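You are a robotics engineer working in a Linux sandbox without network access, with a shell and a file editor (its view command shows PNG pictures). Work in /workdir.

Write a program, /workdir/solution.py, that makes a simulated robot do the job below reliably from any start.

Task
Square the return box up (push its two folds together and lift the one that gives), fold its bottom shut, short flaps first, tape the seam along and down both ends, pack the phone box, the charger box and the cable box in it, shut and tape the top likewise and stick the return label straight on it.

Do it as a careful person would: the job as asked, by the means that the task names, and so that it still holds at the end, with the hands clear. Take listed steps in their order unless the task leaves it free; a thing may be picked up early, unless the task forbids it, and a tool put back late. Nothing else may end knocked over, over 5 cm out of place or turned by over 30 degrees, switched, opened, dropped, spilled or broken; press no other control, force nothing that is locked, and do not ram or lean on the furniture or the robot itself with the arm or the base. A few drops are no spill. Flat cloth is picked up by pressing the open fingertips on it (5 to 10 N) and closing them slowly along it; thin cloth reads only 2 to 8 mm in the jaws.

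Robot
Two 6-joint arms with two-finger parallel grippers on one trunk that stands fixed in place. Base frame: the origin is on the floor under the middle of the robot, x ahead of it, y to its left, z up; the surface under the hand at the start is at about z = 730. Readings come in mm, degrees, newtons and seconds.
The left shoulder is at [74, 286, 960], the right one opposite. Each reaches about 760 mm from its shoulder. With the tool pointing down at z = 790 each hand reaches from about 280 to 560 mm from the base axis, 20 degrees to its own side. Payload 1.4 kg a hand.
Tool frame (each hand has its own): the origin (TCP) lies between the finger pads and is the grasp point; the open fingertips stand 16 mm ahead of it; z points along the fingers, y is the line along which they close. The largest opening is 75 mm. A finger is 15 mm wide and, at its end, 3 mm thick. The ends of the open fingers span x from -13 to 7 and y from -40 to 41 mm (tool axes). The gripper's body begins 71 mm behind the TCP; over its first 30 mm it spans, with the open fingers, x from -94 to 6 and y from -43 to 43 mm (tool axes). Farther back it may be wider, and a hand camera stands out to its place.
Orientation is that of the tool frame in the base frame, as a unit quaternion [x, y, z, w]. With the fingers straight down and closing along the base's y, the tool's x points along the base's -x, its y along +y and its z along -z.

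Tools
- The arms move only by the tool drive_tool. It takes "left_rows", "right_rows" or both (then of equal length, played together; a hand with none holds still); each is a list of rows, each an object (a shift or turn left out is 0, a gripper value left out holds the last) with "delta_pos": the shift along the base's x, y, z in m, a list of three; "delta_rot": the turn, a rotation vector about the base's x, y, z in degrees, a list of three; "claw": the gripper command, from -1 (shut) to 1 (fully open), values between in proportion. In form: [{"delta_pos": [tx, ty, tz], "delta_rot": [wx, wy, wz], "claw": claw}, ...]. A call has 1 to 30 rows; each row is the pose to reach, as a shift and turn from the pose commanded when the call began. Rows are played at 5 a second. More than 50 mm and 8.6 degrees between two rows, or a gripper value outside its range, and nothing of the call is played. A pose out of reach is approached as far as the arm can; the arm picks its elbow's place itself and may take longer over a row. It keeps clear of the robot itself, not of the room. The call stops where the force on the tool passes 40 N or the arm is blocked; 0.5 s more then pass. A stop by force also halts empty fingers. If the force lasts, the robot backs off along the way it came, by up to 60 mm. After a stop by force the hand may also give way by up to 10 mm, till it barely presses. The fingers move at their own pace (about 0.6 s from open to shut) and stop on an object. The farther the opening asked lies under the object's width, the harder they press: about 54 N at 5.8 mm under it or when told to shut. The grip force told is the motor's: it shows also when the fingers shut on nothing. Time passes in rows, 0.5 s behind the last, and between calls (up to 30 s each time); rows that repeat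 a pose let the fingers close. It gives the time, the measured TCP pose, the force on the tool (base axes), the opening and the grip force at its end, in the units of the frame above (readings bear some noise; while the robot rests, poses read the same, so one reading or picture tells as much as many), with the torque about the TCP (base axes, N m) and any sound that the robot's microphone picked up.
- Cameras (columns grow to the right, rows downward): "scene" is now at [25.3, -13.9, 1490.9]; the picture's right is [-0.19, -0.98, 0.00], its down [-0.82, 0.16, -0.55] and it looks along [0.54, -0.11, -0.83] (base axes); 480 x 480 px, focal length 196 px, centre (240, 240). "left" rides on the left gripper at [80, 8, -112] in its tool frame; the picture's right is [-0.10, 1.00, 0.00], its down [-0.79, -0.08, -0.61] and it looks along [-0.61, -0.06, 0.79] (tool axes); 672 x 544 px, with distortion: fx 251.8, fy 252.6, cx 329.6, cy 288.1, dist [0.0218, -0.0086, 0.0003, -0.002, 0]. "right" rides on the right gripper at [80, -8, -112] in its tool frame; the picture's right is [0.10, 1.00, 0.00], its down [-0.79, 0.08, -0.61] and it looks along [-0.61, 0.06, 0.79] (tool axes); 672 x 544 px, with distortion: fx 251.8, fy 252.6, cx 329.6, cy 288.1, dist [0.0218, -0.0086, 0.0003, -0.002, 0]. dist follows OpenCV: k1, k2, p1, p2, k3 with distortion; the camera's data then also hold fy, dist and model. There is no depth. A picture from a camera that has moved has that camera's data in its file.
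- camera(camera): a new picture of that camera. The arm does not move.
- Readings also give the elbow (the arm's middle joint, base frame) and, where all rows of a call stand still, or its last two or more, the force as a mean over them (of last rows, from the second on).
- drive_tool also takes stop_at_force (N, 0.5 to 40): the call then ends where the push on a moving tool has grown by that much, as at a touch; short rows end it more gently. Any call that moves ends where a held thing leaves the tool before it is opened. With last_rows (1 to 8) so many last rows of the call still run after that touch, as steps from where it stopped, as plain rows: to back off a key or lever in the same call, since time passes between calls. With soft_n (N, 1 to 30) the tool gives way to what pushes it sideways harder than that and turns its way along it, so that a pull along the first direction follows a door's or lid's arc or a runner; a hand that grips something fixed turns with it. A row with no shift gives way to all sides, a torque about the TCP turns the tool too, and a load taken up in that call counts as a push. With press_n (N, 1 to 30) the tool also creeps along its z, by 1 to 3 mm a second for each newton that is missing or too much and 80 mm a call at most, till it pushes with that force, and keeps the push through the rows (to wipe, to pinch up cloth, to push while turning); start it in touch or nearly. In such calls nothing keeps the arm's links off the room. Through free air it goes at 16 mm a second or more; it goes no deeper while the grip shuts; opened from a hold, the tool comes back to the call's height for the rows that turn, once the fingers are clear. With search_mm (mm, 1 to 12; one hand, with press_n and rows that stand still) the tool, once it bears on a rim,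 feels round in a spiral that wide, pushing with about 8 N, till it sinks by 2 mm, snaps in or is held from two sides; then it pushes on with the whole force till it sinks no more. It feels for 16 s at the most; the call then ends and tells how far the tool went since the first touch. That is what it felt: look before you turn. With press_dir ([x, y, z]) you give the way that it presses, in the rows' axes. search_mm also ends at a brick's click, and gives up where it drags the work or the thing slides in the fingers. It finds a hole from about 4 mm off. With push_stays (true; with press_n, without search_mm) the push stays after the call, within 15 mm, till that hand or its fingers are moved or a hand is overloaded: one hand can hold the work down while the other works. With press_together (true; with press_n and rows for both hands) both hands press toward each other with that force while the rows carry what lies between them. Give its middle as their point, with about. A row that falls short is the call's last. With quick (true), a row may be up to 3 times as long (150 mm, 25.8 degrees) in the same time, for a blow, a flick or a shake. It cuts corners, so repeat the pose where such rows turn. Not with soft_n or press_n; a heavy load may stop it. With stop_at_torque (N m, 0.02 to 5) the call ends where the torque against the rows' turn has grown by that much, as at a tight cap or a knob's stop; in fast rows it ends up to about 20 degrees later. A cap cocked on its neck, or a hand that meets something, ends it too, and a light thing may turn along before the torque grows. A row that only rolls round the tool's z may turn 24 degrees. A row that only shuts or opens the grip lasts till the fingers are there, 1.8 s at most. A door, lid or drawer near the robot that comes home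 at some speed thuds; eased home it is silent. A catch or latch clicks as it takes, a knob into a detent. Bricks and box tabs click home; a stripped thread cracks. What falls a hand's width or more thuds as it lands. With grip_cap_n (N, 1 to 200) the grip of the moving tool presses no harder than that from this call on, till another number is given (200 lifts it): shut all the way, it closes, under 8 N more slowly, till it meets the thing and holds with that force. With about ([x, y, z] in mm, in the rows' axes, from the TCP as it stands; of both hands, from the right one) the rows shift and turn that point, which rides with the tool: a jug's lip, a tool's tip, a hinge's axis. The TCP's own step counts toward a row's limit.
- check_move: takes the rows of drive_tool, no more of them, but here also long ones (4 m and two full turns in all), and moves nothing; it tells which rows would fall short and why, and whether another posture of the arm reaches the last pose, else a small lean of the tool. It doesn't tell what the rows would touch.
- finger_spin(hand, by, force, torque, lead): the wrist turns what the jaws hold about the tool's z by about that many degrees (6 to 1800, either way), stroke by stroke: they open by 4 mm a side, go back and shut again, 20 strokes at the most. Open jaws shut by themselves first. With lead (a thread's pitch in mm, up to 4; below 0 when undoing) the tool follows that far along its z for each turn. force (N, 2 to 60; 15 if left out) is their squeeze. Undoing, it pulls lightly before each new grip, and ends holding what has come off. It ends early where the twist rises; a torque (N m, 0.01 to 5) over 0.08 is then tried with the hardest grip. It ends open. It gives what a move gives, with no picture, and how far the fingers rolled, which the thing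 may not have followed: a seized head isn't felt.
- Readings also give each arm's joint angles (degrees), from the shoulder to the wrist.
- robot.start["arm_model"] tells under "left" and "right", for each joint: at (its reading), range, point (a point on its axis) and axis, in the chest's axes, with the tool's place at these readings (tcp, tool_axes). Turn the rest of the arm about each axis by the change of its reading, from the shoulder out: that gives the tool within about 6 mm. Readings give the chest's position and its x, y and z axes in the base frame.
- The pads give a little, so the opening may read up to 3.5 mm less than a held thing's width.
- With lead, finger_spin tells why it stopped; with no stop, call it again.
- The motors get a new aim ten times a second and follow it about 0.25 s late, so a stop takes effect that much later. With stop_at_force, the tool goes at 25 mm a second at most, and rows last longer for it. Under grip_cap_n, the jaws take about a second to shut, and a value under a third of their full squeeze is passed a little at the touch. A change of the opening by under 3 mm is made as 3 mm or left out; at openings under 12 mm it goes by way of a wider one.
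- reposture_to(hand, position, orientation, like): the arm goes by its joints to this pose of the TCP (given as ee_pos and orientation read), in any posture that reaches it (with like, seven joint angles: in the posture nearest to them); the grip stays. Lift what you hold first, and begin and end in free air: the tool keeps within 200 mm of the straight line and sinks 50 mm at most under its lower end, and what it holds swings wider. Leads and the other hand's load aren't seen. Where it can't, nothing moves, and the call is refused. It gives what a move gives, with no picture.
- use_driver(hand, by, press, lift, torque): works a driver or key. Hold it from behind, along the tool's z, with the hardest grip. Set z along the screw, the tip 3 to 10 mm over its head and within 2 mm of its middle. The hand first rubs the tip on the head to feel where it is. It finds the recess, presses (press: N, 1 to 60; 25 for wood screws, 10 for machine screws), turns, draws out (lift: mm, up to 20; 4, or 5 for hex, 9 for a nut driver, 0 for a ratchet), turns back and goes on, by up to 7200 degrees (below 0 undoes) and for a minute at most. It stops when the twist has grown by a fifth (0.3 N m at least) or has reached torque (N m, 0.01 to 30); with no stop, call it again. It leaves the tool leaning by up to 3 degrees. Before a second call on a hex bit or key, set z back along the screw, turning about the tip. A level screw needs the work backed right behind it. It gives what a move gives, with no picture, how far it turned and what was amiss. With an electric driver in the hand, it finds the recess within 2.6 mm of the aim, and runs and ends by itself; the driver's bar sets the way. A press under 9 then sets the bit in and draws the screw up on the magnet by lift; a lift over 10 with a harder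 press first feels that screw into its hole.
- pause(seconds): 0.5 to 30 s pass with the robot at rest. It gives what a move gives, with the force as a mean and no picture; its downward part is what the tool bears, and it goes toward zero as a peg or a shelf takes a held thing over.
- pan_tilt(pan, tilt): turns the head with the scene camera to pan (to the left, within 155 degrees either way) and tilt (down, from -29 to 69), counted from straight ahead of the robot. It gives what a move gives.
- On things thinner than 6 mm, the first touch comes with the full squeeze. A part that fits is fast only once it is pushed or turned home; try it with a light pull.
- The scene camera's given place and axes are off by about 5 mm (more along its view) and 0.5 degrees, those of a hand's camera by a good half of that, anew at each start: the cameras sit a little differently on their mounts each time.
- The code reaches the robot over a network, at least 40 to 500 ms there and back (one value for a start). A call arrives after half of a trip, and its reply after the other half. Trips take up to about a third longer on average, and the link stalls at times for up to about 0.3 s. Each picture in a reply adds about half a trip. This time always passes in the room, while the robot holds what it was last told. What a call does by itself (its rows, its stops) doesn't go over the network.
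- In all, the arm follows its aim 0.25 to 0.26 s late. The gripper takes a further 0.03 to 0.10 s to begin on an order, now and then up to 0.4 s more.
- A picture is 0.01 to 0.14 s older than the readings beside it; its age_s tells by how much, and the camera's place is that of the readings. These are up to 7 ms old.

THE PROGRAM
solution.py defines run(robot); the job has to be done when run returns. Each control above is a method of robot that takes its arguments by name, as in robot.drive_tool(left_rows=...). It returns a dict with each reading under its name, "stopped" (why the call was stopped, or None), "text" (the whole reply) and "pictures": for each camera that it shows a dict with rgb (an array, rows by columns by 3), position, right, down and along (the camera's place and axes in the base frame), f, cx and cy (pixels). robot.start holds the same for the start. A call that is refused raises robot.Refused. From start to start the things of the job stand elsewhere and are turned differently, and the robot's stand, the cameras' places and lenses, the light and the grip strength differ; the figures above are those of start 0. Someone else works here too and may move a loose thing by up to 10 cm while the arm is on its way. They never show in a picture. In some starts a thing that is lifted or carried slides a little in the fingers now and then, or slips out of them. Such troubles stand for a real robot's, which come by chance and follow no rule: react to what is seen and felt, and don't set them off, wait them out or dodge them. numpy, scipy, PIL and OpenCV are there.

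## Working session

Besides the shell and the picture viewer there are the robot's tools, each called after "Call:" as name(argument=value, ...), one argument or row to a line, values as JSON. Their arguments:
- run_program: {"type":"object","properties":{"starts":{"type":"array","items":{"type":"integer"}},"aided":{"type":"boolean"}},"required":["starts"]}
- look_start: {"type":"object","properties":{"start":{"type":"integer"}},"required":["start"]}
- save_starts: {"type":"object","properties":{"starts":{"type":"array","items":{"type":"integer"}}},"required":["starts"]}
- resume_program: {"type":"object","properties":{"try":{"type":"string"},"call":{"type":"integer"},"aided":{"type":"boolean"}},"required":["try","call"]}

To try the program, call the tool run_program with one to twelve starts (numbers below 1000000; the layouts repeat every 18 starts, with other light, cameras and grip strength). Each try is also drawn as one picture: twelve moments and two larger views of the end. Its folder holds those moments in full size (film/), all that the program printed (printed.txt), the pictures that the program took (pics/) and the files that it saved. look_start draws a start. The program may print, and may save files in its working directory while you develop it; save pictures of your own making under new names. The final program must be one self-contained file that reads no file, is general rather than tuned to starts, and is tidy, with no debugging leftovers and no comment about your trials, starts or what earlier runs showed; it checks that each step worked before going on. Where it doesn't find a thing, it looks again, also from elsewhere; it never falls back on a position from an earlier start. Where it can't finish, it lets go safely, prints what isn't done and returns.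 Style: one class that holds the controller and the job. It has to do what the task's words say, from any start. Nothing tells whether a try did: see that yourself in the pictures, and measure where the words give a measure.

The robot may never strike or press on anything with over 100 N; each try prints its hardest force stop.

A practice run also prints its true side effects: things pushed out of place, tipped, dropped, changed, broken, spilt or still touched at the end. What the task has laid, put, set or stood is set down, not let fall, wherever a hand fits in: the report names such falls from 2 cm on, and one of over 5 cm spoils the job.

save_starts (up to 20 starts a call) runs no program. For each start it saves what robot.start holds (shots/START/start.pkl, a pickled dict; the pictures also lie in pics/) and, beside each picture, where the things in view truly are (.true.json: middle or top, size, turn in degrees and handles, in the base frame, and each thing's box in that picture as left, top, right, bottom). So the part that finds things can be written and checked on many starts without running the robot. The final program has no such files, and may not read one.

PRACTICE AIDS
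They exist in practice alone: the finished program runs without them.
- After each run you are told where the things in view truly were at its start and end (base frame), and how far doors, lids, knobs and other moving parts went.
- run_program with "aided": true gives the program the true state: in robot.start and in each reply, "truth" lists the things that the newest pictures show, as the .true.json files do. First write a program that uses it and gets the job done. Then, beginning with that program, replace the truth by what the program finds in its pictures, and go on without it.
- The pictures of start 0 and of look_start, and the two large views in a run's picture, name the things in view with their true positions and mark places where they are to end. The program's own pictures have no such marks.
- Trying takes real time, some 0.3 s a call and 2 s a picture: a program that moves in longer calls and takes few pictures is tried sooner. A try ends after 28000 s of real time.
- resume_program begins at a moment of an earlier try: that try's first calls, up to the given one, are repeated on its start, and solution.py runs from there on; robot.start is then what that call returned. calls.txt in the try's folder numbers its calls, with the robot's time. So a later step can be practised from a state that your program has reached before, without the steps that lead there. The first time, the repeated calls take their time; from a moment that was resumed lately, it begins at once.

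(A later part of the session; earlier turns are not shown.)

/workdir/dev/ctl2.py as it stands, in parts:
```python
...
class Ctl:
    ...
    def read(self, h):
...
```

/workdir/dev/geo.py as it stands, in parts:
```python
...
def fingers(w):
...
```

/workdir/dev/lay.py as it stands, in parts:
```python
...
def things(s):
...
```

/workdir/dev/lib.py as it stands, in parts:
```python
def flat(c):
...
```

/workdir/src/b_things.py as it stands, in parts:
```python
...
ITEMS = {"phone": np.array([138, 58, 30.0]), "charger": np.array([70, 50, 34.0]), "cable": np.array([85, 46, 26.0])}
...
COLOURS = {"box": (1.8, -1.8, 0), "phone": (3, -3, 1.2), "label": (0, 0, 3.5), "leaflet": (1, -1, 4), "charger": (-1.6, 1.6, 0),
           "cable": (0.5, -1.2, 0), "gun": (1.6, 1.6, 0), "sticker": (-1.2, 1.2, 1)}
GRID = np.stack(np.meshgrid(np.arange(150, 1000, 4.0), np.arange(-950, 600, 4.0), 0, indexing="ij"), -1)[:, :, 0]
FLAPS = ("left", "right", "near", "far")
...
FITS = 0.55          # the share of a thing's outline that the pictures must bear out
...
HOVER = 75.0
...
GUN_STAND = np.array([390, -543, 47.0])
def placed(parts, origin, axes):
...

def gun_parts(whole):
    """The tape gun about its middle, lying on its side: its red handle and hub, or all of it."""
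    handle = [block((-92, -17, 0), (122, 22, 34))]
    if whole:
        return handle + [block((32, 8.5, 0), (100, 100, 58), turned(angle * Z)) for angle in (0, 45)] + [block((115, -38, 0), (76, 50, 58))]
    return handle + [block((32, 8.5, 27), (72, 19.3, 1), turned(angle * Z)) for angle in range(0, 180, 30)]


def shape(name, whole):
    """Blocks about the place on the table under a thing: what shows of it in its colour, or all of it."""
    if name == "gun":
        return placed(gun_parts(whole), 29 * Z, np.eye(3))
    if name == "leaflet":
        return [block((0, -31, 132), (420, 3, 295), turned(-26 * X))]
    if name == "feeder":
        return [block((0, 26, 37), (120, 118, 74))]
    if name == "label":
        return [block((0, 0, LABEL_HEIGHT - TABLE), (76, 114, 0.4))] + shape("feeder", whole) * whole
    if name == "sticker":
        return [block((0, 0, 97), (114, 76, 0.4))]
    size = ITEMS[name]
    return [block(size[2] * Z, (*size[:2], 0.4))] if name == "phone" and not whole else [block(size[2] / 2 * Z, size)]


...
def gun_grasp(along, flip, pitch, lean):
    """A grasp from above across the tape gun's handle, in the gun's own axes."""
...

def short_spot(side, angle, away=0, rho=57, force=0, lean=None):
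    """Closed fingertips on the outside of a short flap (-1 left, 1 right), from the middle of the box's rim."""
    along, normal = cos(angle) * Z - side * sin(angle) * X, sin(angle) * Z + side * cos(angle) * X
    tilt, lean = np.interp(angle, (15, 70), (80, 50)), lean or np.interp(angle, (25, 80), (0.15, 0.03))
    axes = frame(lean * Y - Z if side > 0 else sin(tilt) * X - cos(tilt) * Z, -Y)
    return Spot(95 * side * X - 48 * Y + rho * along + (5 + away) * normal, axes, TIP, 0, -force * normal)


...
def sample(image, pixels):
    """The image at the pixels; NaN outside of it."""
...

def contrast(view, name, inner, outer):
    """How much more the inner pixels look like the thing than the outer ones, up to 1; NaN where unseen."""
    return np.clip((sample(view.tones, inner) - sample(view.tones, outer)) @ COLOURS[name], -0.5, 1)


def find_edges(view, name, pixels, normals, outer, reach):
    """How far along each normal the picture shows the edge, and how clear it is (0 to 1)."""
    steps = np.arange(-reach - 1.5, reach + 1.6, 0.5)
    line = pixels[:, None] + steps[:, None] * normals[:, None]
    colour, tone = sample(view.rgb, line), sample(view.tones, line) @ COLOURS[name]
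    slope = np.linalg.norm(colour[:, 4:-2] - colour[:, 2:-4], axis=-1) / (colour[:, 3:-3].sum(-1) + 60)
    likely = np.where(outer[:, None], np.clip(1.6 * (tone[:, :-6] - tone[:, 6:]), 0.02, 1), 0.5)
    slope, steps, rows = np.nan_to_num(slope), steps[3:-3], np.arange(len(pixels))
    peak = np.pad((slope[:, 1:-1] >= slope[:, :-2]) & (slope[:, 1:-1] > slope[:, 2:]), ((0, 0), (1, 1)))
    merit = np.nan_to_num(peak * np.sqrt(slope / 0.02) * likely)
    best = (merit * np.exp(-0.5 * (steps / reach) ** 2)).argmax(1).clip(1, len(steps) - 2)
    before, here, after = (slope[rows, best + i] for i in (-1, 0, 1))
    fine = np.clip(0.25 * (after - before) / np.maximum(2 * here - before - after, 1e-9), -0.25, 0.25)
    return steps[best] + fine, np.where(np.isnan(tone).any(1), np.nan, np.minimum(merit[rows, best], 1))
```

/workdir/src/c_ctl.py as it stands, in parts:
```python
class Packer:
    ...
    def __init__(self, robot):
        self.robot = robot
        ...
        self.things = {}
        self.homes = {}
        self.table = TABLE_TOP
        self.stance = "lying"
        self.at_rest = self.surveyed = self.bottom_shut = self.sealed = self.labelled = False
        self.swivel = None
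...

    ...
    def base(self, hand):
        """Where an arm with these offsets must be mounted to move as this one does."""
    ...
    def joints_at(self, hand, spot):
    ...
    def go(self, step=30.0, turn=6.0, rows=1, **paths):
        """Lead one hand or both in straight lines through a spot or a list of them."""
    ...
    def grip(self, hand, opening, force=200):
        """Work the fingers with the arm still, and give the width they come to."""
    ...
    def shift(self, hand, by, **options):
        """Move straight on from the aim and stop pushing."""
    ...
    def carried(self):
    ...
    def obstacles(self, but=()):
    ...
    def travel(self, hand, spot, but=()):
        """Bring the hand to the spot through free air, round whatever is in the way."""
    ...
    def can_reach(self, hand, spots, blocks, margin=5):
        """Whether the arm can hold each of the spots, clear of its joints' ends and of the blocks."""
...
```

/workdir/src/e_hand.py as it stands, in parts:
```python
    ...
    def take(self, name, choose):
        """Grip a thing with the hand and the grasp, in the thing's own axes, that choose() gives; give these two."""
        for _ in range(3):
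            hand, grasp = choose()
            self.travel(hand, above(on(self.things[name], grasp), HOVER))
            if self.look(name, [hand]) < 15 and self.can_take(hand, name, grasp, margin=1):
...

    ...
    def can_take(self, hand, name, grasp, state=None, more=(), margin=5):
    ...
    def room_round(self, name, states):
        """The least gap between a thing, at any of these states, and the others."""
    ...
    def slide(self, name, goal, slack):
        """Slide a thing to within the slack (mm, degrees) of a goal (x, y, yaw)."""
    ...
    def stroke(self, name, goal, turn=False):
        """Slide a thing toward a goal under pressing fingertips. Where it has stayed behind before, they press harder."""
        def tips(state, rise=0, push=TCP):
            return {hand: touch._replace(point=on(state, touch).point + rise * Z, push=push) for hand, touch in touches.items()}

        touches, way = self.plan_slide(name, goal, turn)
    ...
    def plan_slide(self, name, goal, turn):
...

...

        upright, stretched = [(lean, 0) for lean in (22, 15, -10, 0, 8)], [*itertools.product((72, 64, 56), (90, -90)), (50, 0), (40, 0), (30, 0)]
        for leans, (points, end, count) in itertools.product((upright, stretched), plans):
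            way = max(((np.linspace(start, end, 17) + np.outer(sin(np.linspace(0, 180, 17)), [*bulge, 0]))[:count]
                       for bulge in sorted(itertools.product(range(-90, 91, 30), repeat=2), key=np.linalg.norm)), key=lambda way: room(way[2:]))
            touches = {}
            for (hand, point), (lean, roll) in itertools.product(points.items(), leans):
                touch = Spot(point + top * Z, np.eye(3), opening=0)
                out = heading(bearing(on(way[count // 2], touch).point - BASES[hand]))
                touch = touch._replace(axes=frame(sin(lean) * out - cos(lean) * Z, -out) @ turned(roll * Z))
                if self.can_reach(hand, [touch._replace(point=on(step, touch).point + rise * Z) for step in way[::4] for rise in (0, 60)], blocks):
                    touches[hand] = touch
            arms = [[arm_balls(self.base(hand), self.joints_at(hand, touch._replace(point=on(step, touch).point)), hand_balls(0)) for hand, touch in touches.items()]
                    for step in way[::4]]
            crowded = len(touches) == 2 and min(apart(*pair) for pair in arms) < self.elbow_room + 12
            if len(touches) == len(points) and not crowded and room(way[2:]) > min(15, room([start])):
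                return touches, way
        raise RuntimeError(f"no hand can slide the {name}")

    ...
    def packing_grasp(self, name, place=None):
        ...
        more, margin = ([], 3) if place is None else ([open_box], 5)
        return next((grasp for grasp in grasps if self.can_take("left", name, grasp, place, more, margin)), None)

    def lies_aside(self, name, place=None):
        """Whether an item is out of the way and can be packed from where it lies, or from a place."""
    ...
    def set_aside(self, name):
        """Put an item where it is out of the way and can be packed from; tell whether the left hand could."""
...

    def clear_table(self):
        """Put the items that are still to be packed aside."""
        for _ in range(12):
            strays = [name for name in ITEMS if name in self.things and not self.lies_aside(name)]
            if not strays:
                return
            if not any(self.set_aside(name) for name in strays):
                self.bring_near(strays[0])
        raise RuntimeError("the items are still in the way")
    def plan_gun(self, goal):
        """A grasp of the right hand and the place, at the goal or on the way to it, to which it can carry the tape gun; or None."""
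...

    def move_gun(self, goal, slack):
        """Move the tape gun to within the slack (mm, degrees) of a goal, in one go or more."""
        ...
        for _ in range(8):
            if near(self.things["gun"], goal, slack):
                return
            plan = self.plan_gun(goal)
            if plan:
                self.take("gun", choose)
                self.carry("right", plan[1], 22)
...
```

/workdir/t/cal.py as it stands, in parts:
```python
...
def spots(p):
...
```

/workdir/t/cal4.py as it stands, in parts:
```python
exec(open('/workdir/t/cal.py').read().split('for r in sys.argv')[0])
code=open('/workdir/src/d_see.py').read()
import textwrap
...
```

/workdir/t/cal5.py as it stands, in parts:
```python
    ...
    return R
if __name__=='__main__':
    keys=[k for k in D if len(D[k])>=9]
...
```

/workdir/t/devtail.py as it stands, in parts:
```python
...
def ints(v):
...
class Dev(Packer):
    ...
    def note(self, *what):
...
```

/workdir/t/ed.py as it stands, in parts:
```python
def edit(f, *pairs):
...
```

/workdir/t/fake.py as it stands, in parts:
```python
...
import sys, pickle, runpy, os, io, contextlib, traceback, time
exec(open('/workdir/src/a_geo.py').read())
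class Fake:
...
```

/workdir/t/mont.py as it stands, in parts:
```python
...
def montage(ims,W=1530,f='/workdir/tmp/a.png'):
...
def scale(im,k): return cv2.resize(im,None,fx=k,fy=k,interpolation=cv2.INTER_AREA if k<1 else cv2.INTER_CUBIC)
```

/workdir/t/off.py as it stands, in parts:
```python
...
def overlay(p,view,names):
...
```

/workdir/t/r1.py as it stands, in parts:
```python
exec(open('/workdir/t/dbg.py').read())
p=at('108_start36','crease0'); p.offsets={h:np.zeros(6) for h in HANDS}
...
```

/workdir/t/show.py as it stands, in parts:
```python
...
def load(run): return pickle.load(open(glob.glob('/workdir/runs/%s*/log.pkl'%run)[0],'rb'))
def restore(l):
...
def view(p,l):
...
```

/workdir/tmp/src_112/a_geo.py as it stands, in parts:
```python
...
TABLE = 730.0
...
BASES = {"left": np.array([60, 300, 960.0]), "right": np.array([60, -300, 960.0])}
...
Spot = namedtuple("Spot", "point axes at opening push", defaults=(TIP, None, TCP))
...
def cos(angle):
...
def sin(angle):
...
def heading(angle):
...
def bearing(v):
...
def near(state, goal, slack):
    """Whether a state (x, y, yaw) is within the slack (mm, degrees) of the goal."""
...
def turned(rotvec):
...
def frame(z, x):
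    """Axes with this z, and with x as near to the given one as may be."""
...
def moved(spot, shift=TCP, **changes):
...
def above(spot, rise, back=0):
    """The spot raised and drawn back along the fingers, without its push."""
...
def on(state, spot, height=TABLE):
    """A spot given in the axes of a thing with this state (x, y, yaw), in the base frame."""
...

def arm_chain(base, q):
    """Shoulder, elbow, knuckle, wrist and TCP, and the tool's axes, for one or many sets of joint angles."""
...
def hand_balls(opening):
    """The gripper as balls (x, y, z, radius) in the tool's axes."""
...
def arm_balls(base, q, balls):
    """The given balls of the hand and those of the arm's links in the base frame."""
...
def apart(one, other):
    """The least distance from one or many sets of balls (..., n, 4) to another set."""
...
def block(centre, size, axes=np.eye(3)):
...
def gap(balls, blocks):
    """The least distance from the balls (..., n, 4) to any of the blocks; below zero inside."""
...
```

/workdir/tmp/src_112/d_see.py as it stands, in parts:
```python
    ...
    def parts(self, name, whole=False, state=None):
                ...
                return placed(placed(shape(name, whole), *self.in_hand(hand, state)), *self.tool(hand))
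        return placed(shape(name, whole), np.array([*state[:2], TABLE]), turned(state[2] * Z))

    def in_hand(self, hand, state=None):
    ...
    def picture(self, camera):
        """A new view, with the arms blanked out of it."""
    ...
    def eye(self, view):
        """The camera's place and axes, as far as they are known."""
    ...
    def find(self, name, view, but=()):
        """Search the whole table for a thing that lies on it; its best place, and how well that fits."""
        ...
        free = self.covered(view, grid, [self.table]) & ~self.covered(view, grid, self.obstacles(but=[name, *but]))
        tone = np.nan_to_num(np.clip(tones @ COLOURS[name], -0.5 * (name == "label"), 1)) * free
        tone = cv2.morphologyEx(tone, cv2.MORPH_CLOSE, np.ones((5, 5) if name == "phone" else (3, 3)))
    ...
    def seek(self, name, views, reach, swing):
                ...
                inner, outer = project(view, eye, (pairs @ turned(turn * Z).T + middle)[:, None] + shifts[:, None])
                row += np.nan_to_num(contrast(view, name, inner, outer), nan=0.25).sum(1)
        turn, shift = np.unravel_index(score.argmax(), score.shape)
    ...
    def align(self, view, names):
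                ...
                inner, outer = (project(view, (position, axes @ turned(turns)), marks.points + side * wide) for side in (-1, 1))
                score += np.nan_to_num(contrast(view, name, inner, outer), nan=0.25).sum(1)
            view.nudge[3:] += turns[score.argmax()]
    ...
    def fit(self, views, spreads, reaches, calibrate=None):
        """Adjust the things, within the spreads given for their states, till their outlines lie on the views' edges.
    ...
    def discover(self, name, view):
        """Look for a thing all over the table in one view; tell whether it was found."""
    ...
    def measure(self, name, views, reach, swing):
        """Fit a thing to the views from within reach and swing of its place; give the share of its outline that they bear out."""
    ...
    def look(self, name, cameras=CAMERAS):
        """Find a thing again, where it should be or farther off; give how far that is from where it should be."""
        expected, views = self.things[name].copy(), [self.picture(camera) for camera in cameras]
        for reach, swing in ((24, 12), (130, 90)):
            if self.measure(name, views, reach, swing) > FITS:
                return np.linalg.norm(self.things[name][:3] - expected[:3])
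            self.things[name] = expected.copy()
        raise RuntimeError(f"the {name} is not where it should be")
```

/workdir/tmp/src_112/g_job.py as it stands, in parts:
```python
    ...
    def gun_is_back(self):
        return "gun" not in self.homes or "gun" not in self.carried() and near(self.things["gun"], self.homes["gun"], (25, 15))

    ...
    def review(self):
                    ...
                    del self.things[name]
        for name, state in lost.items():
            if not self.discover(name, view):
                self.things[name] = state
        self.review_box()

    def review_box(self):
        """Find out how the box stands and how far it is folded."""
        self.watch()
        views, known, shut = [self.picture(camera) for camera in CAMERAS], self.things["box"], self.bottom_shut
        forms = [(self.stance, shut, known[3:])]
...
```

View /workdir/tmp/a.png

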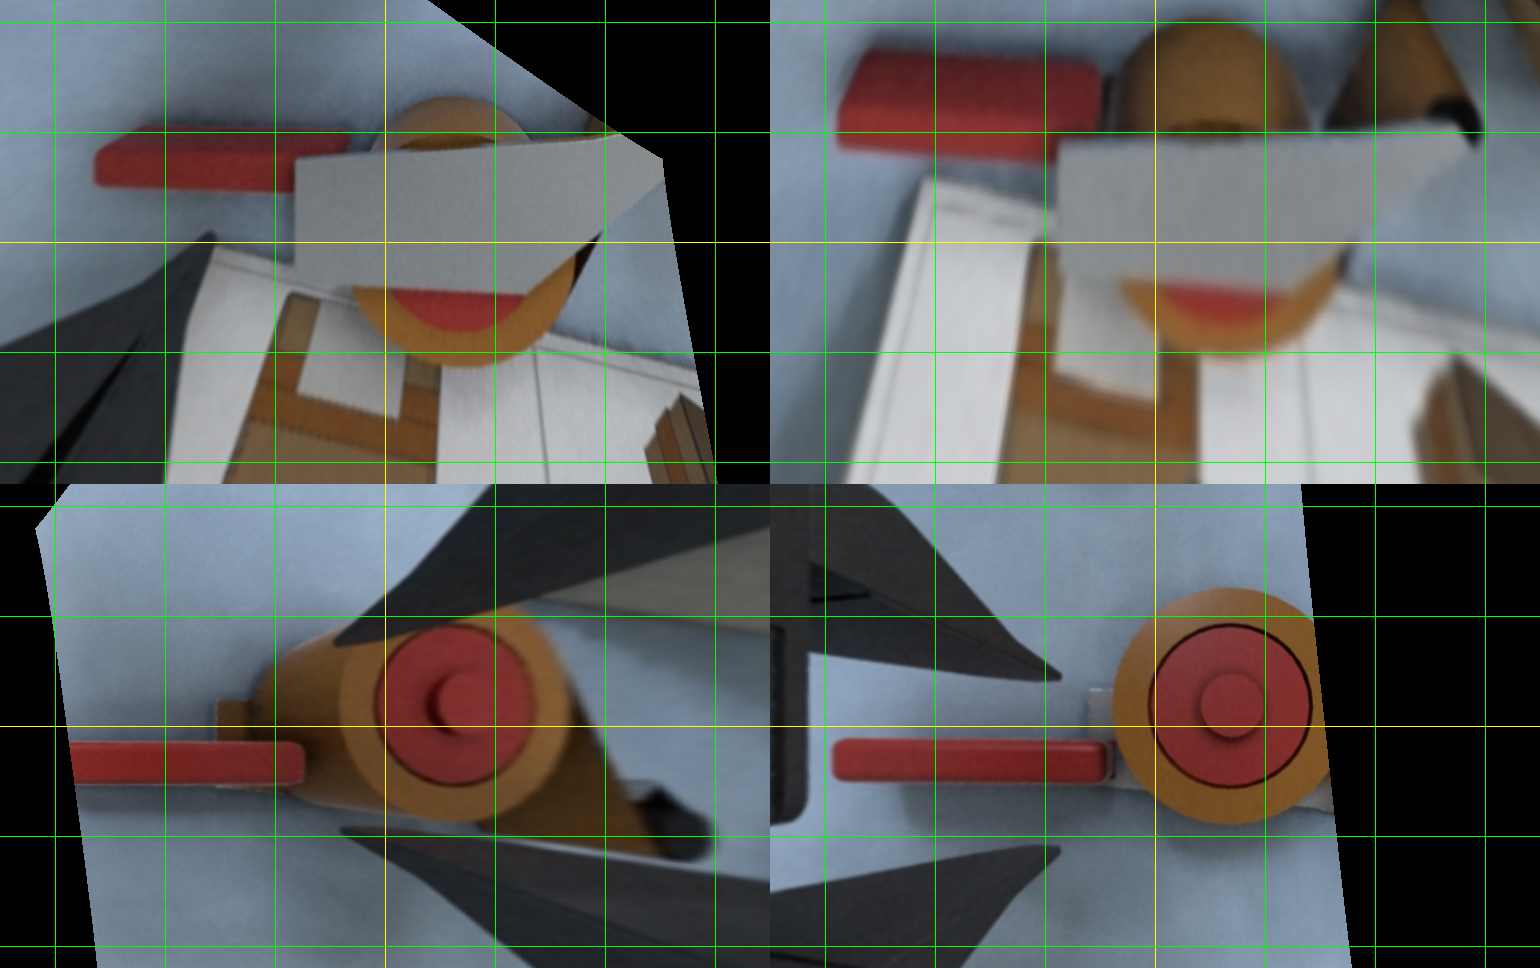

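```bash
cd /workdir && cp -r src tmp/src_113 && cat > t/e1.py <<'E'
from ed import edit
edit('src/b_things.py',
('''"cable": (0.5, -1.2, 0), "gun": (1.6, 1.6, 0), "sticker": (-1.2, 1.2, 1)}
''','''"cable": (0.5, -1.2, 0), "gun": (1.6, 1.6, 0), "roll": (1.4, -0.3, 0), "sticker": (-1.2, 1.2, 1)}
LIES = {**dict.fromkeys(ITEMS, (0, 1, 2)), "gun": (0, 1)}    # an item flat, on a side or on an end; the gun as given or overturned
'''),
('''def gun_parts(whole):
    """The tape gun about its middle, lying on its side: its red handle and hub, or all of it."""
    handle = [block((-92, -17, 0), (122, 22, 34))]
    if whole:
        return handle + [block((32, 8.5, 0), (100, 100, 58), turned(angle * Z)) for angle in (0, 45)] + [block((115, -38, 0), (76, 50, 58))]
    return handle + [block((32, 8.5, 27), (72, 19.3, 1), turned(angle * Z)) for angle in range(0, 180, 30)]


def shape(name, whole):
    """Blocks about the place on the table under a thing: what shows of it in its colour, or all of it."""
    if name == "gun":
        return placed(gun_parts(whole), 29 * Z, np.eye(3))
''','''def gun_parts(whole, overturned):
    """The tape gun about its middle, lying on its side: its handle with the red hub or the roll, or all of it."""
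    handle = [block((-92, -17, 0), (122, 22, 34))]
    if whole:
        return handle + [block((32, 8.5, 0), (100, 100, 58), turned(angle * Z)) for angle in (0, 45)] + [block((115, -38, 0), (76, 50, 58))]
    height, width, thick = (1, 104, 50) if overturned else (27, 72, 1)
    return handle + [block((32, 8.5, height), (width, 0.268 * width, thick), turned(angle * Z)) for angle in range(0, 180, 30)]


def shape(name, whole, lie=0):
    """Blocks about the place on the table under a thing: what shows of it in its colour, or all of it."""
    if name == "gun":
        return placed(gun_parts(whole, lie), (29 - 2 * lie) * Z, turned(180 * lie * X))
'''),
('''    size = ITEMS[name]
    return [block(size[2] * Z''','''    size = ITEMS[name][[[0, 1, 2], [0, 2, 1], [1, 2, 0]][lie]]
    return [block(size[2] * Z'''),
('''def short_spot(side,''','''def hoisting(flip, pitch, ahead, lie):
    """Spots, in the tape gun's axes, that raise it by its handle's end till it hangs so far ahead of where that lay."""
    grasp = moved(gun_grasp(-138, flip, pitch, 0), lie * (34 * Y - 2 * Z))
    arc = [(ahead * (1 - cos(angle)), 295 * sin(angle), angle / 20) for angle in range(15, 91, 15)] + [(ahead, 325, 5)]
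    return [grasp] + [moved(grasp, x * X + z * Z, push=bear * Z, opening=0) for x, z, bear in arc]


def short_spot(side,'''),
('''def contrast(view, name, inner, outer):
    """How much more the inner pixels look like the thing than the outer ones, up to 1; NaN where unseen."""
    return np.clip((sample(view.tones, inner) - sample(view.tones, outer)) @ COLOURS[name], -0.5, 1)


def find_edges(view, name, pixels,''','''def contrast(view, colour, inner, outer):
    """How much more of the colour the inner pixels have than the outer ones, up to 1; NaN where unseen."""
    return np.clip((sample(view.tones, inner) - sample(view.tones, outer)) @ colour, -0.5, 1)


def find_edges(view, colour, pixels,'''),
('''    colour, tone = sample(view.rgb, line), sample(view.tones, line) @ COLOURS[name]
    slope = np.linalg.norm(colour[:, 4:-2] - colour[:, 2:-4], axis=-1) / (colour[:, 3:-3].sum(-1) + 60)''','''    rgb, tone = sample(view.rgb, across), sample(view.tones, across) @ colour
    slope = np.linalg.norm(rgb[:, 4:-2] - rgb[:, 2:-4], axis=-1) / (rgb[:, 3:-3].sum(-1) + 60)'''),
('''    line = pixels[:, None] + steps''','''    across = pixels[:, None] + steps'''),
)
edit('src/c_ctl.py',
('''        self.homes = {}
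''','''        self.homes = {}
        self.lie = Counter()
'''))
edit('src/d_see.py',
('''        return placed(shape(name, whole), np.array([*state[:2], TABLE]), turned(state[2] * Z))
''','''        return placed(shape(name, whole, self.lie[name]), np.array([*state[:2], TABLE]), turned(state[2] * Z))

    def colour(self, name):
        return COLOURS["roll" if name == "gun" and self.lie[name] else name]
'''),
('tones @ COLOURS[name], -0.5 *','tones @ self.colour(name), -0.5 *'),
('row += np.nan_to_num(contrast(view, name,','row += np.nan_to_num(contrast(view, self.colour(name),'),
('score += np.nan_to_num(contrast(view, name,','score += np.nan_to_num(contrast(view, self.colour(name),'),
('find_edges(view, name, pixels','find_edges(view, self.colour(name), pixels'),
('''        expected, views = self.things[name].copy(), [self.picture(camera) for camera in cameras]
        for reach, swing in ((24, 12), (130, 90)):
            if self.measure(name, views, reach, swing) > FITS:
                return np.linalg.norm(self.things[name][:3] - expected[:3])
            self.things[name] = expected.copy()
        raise RuntimeError(f"the {name} is not where it should be")
''','''        expected, lie, views = self.things[name], self.lie[name], [self.picture(camera) for camera in cameras]
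        others = [] if name in self.carried() else [other for other in LIES.get(name, ()) if other != lie]
        fits = [(FITS, lie, expected)]
        for self.lie[name], reach, swing in [(lie, 24, 12)] + [(other, 130, 90) for other in (lie, *others)]:
            self.things[name] = expected.copy()
            fits.append((self.measure(name, views, reach, swing) - 0.05 * (len(fits) - 1), self.lie[name], self.things[name]))
            if fits[-1][0] > (0.85 if name in ITEMS else FITS):
                break
        _, self.lie[name], self.things[name] = max(fits, key=lambda fit: fit[0])
        if self.things[name] is expected:
            raise RuntimeError(f"the {name} is not where it should be")
        return np.linalg.norm(self.things[name][:3] - expected[:3]) + 100 * (self.lie[name] != lie)
'''.replace('- 0.05 * (len(fits) - 1)','- 0.04 * (self.lie[name] != lie)')),
)
edit('src/e_hand.py',
('''        for _ in range(3):
            hand, grasp = choose()
''','''        lie = self.lie[name]
        for _ in range(3):
            if self.lie[name] != lie:
                raise RuntimeError(f"the {name} has tipped over")
            hand, grasp = choose()
'''),
('''        upright, stretched = [(lean, 0) for lean in (22, 15, -10, 0, 8)], [*itertools.product((72, 64, 56), (90, -90)), (50, 0), (40, 0), (30, 0)]
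        for leans, (points, end, count) in itertools.product((upright, stretched), plans):
''','''        def fingers(hand, point, way, tilts):
            out = heading(bearing(way[len(way) // 2, :2] + turned(way[len(way) // 2, 2] * Z)[:2] @ point - BASES[hand][:2]))
            touches = (Spot(point + top * Z, turned(aside * out) @ frame(sin(lean) * out - cos(lean) * Z, -out) @ turned(roll * Z), opening=0)
                       for lean, aside, roll in tilts)
            return next((touch for touch in touches if self.can_reach(hand, [above(riding(step, touch), rise) for step in way[::4] for rise in (0, 60)], blocks)), None)

        upright = [(lean, 0, 0) for lean in (8, 0, -10, 15, 22)]
        tilted = sorted(itertools.product((0, 15, 30, 40, 50, 56, 64, 72), (0, -20, 20, -40, 40), (0, -45, 45, -90, 90)), key=lambda tilt: np.abs(tilt) @ [1, 1, 0.2])
        for tilts, (points, end, count) in itertools.product((upright, tilted), plans):
'''),
('''            touches = {}
            for (hand, point), (lean, roll) in itertools.product(points.items(), leans):
                touch = Spot(point + top * Z, np.eye(3), opening=0)
                out = heading(bearing(on(way[count // 2], touch).point - BASES[hand]))
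                touch = touch._replace(axes=frame(sin(lean) * out - cos(lean) * Z, -out) @ turned(roll * Z))
                if self.can_reach(hand, [touch._replace(point=on(step, touch).point + rise * Z) for step in way[::4] for rise in (0, 60)], blocks):
                    touches[hand] = touch
            arms = [[arm_balls(self.base(hand), self.joints_at(hand, touch._replace(point=on(step, touch).point)), hand_balls(0)) for hand, touch in touches.items()]
                    for step in way[::4]]
            crowded = len(touches) == 2 and min(apart(*pair) for pair in arms) < self.elbow_room + 12
            if len(touches) == len(points) and not crowded and room(way[2:]) > min(15, room([start])):
                return touches, way
''','''            touches = {hand: fingers(hand, point, way, tilts) for hand, point in points.items()}
            if all(touches.values()) and room(way[2:]) > min(15, room([start])):
                arms = [[arm_balls(self.base(hand), self.joints_at(hand, riding(step, touch)), hand_balls(0)) for hand, touch in touches.items()] for step in way[::4]]
                if len(touches) == 1 or min(apart(*pair) for pair in arms) > self.elbow_room + 12:
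                    return touches, way
'''),
('''            return {hand: touch._replace(point=on(state, touch).point + rise * Z, push=push) for hand, touch in touches.items()}
''','''            return {hand: moved(riding(state, touch), rise * Z, push=push) for hand, touch in touches.items()}
'''),
('''        return next((grasp for grasp in grasps if self.can_take("left", name, grasp, place, more, margin)), None)
''','''        return next((grasp for grasp in grasps if not self.lie[name] and self.can_take("left", name, grasp, place, more, margin)), None)
'''),
('''    def clear_table(self):
        """Put the items that are still to be packed aside."""
        for _ in range(12):
            strays = [name for name in ITEMS if name in self.things and not self.lies_aside(name)]
            if not strays:
                return
            if not any(self.set_aside(name) for name in strays):
''','''    def topple(self, name):
        """Draw the top of an item that stands on a side or an end to where there is room, so that it comes to lie flat."""
        def room(goal):
            return min(40, self.room_round(name, [goal])) - 2 * max(0, gap(np.array([[*goal[:2], TABLE, 15]]), [self.table]) + 15)

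        state = self.things[name]
        self.stroke(name, max((state + 50 * heading(state[2] + side) for side in (-90, 90)), key=room))

    def clear_table(self):
        """Put the items that are still to be packed aside."""
        for _ in range(12):
            strays = sorted((name for name in ITEMS if name in self.things and not self.lies_aside(name)), key=lambda name: -self.lie[name])
            if not strays:
                return
            if self.lie[strays[0]]:
                self.topple(strays[0])
            elif not any(self.set_aside(name) for name in strays):
'''),
('''    def move_gun(self, goal, slack):''','''    def turn_gun_over(self):
        """Hang the overturned tape gun from its handle's end, which turns between the pads, and lay it down the other way."""
        def reachable(state, spots):
            return self.can_reach("right", [on(state, spot) for spot in (*spots, above(spots[0], HOVER))], self.obstacles(but=["gun"]))

        def choose():
            nonlocal up, down, goal
            for pitch, ahead, flip in itertools.product((0, -12, 12, -24, 24), (0, 100, 200, 290, -100), (0, 180)):
                up, down, goal = hoisting(flip, pitch, ahead, 1), hoisting(180 - flip, LAID[flip][0], 290, 0), LAID[flip][1]
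                if reachable(self.things["gun"], up):
                    return "right", up[0]
            raise RuntimeError("the overturned tape gun is out of reach")

        up = down = goal = None
        self.take("gun", choose)
        state = self.things["gun"] = self.held["right"].source
        self.held["right"] = None
        self.grip("right", 0, 20)
        self.go(step=15, right=[on(state, spot) for spot in up[1:]])
        self.note("hung")
        self.travel("right", on(goal, down[-1]), but=["gun"])
        self.note("hung")
        self.go(step=12, right=[on(goal, spot)._replace(opening=0) for spot in down[::-1]])
        self.note("down")
        self.things["gun"], self.lie["gun"] = goal.copy(), 0
        self.grip("right", down[0].opening)
        self.shift("right", HOVER * Z)
        self.look("gun", ["scene", "right"])

    def move_gun(self, goal, slack):'''),
('''            if near(self.things["gun"], goal, slack):
                return
            plan = self.plan_gun(goal)
            if plan:
''','''            if self.lie["gun"]:
                self.slide("gun", GUN_STAND, (50, 180))
                self.turn_gun_over()
                continue
            if near(self.things["gun"], goal, slack):
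                return
            plan = self.plan_gun(goal)
            if plan:
'''),
)
edit('src/a_geo.py',
('''def arm_chain(base, q):''','''def riding(state, spot):
    """Likewise, with the tool keeping its axes as the thing turns."""
    return spot._replace(point=on(state, spot).point)


def arm_chain(base, q):'''))
edit('src/g_job.py',
('''"gun" not in self.carried() and near(''','''"gun" not in self.carried() and not self.lie["gun"] and near('''),
('''        for name, state in lost.items():
            if not self.discover(name, view):
                self.things[name] = state
        self.review_box()
''','''        for name, state in lost.items():
            fits = [(0.4, self.lie[name], state)]
            for self.lie[name] in LIES[name]:
                if self.discover(name, view):
                    fits.append((self.measure(name, [view], 10, 8) - 0.04 * self.lie[name], self.lie[name], self.things[name]))
            self.note("review", name, *["%.2f %d %s;" % (fit[0], fit[1], ints(fit[2])) for fit in fits])
            _, self.lie[name], self.things[name] = max(fits, key=lambda fit: fit[0])
        self.review_box()
'''))
E
PYTHONPATH=t python3 t/e1.py; cd t; cat > q1.py <<'E'
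exec(open('/workdir/t/dbg.py').read())
def fix(p):
    p.__dict__.setdefault('lie',Counter()); p.__dict__.setdefault('lagged',Counter()); return p
def relook(run,idx,name,start=None):
    L=load(run); p=fix(restore(L[idx[0]])); V=[]
    for i in idx: p.now=L[i]['state']['now']; V.append(view(p,L[i]))
    it=iter(V); p.picture=lambda c: next(it)
    m=p.measure; out=[]
    def meas(*a):
        s=m(*a); out.append('%d:%.2f'%(p.lie[name],s)); return s
    p.measure=meas; t=time.time()
    if start is not None: p.things[name]=np.array(start,float)
    try: p.look(name,[0]*len(idx))
    except RuntimeError as e: out.append('FAIL')
    print(run,idx,name,out,p.lie[name],p.things[name].round(),'truth',np.round(L[idx[0]].get('truth',[0])),'%.1fs'%(time.time()-t)); return p,V
def rediscover(run,i,name):
    L=load(run); p=fix(restore(L[i])); v=view(p,L[i]); del p.things[name]; out=[]
    for p.lie[name] in LIES[name]:
        s,f=p.find(name,v)
        if p.discover(name,v): out.append((p.lie[name],round(f,2),round(p.measure(name,[v],10,8),2),p.things[name].round().tolist()))
        else: out.append((p.lie[name],round(f,2)))
    print(run,i,name,out)
if __name__=='__main__':
    ims=[]
    for a in (('113_start118',[94],'phone'),('113_start113',[81],'charger'),('113_start113',[82],'charger'),('113_start113',[76],'charger'),('113_start117',[18],'charger'),('113_start120',[61,62],'gun'),('113_start120',[62],'gun')):
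        p,V=relook(*a); ims+=[scale(overlay(p,V[-1],[a[2]]),.7)]
    rediscover('113_start118',90,'phone'); rediscover('113_start113',77,'charger'); rediscover('113_start120',57,'gun'); rediscover('113_start113',77,'gun'); rediscover('113_start113',77,'cable'); rediscover('113_start120',57,'phone'); rediscover('113_start120',57,'charger')
    montage(ims)
E
sed -i "s/if __name__=='__main__':/if 1:/" q1.py; python3 q1.py
```

```text
113_start118 [94] phone ['0:0.41', '0:0.33', '1:0.33', '2:0.44', 'FAIL'] 0 [330. 178. -14.] truth [322. 153. -16.] 0.4s
113_start113 [81] charger ['0:0.64', '0:0.64', '1:1.00'] 1 [441. 190. -82.] truth [440. 192.  98.] 0.2s
113_start113 [82] charger ['0:0.62', '0:0.69', '1:1.00'] 1 [442. 192. -82.] truth [440. 192.  98.] 0.2s
113_start113 [76] charger ['0:1.00'] 0 [466. 213.  90.] truth [462. 210.  90.] 0.0s
113_start117 [18] charger ['0:0.70', '0:1.00'] 0 [ 638.  316. -249.] truth [629. 314. -69.] 0.1s
113_start120 [61, 62] gun ['0:0.16', '0:0.29', '1:0.50', 'FAIL'] 0 [ 577. -462.  105.] truth [ 604. -400.  106.] 0.8s
113_start120 [62] gun ['0:0.13', '0:0.35', '1:0.48', 'FAIL'] 0 [ 577. -462.  105.] truth [ 604. -400.  106.] 0.5s
113_start118 90 phone [(0, np.float64(0.53), np.float64(0.45), [327.0, 179.0, -17.0]), (1, np.float64(0.76), np.float64(0.97), [323.0, 157.0, -16.0]), (2, np.float64(0.69), np.float64(0.75), [298.0, 134.0, -9.0])]
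113_start113 77 charger [(0, np.float64(0.93), np.float64(0.73), [452.0, 194.0, -78.0]), (1, np.float64(0.85), np.float64(1.0), [442.0, 190.0, -79.0]), (2, np.float64(0.79), np.float64(0.53), [437.0, 192.0, -102.0])]
113_start120 57 gun [(0, np.float64(0.39)), (1, np.float64(0.39))]
113_start113 77 gun [(0, np.float64(0.81), np.float64(0.87), [395.0, -541.0, 47.0]), (1, np.float64(0.68), np.float64(0.71), [394.0, -541.0, 64.0])]
113_start113 77 cable [(0, np.float64(0.87), np.float64(1.0), [556.0, 221.0, -90.0]), (1, np.float64(0.8), np.float64(0.63), [550.0, 220.0, -108.0]), (2, np.float64(0.78), np.float64(0.57), [546.0, 202.0, -97.0])]
113_start120 57 phone [(0, np.float64(0.8), np.float64(1.0), [329.0, 208.0, -180.0]), (1, np.float64(0.76), np.float64(0.85), [320.0, 212.0, -180.0]), (2, np.float64(0.71), np.float64(0.5), [313.0, 165.0, -180.0])]
113_start120 57 charger [(0, np.float64(0.93), np.float64(1.0), [460.0, 210.0, -92.0]), (1, np.float64(0.83), np.float64(0.87), [453.0, 205.0, -88.0]), (2, np.float64(0.74), np.float64(0.71), [457.0, 214.0, -8.0])]
```

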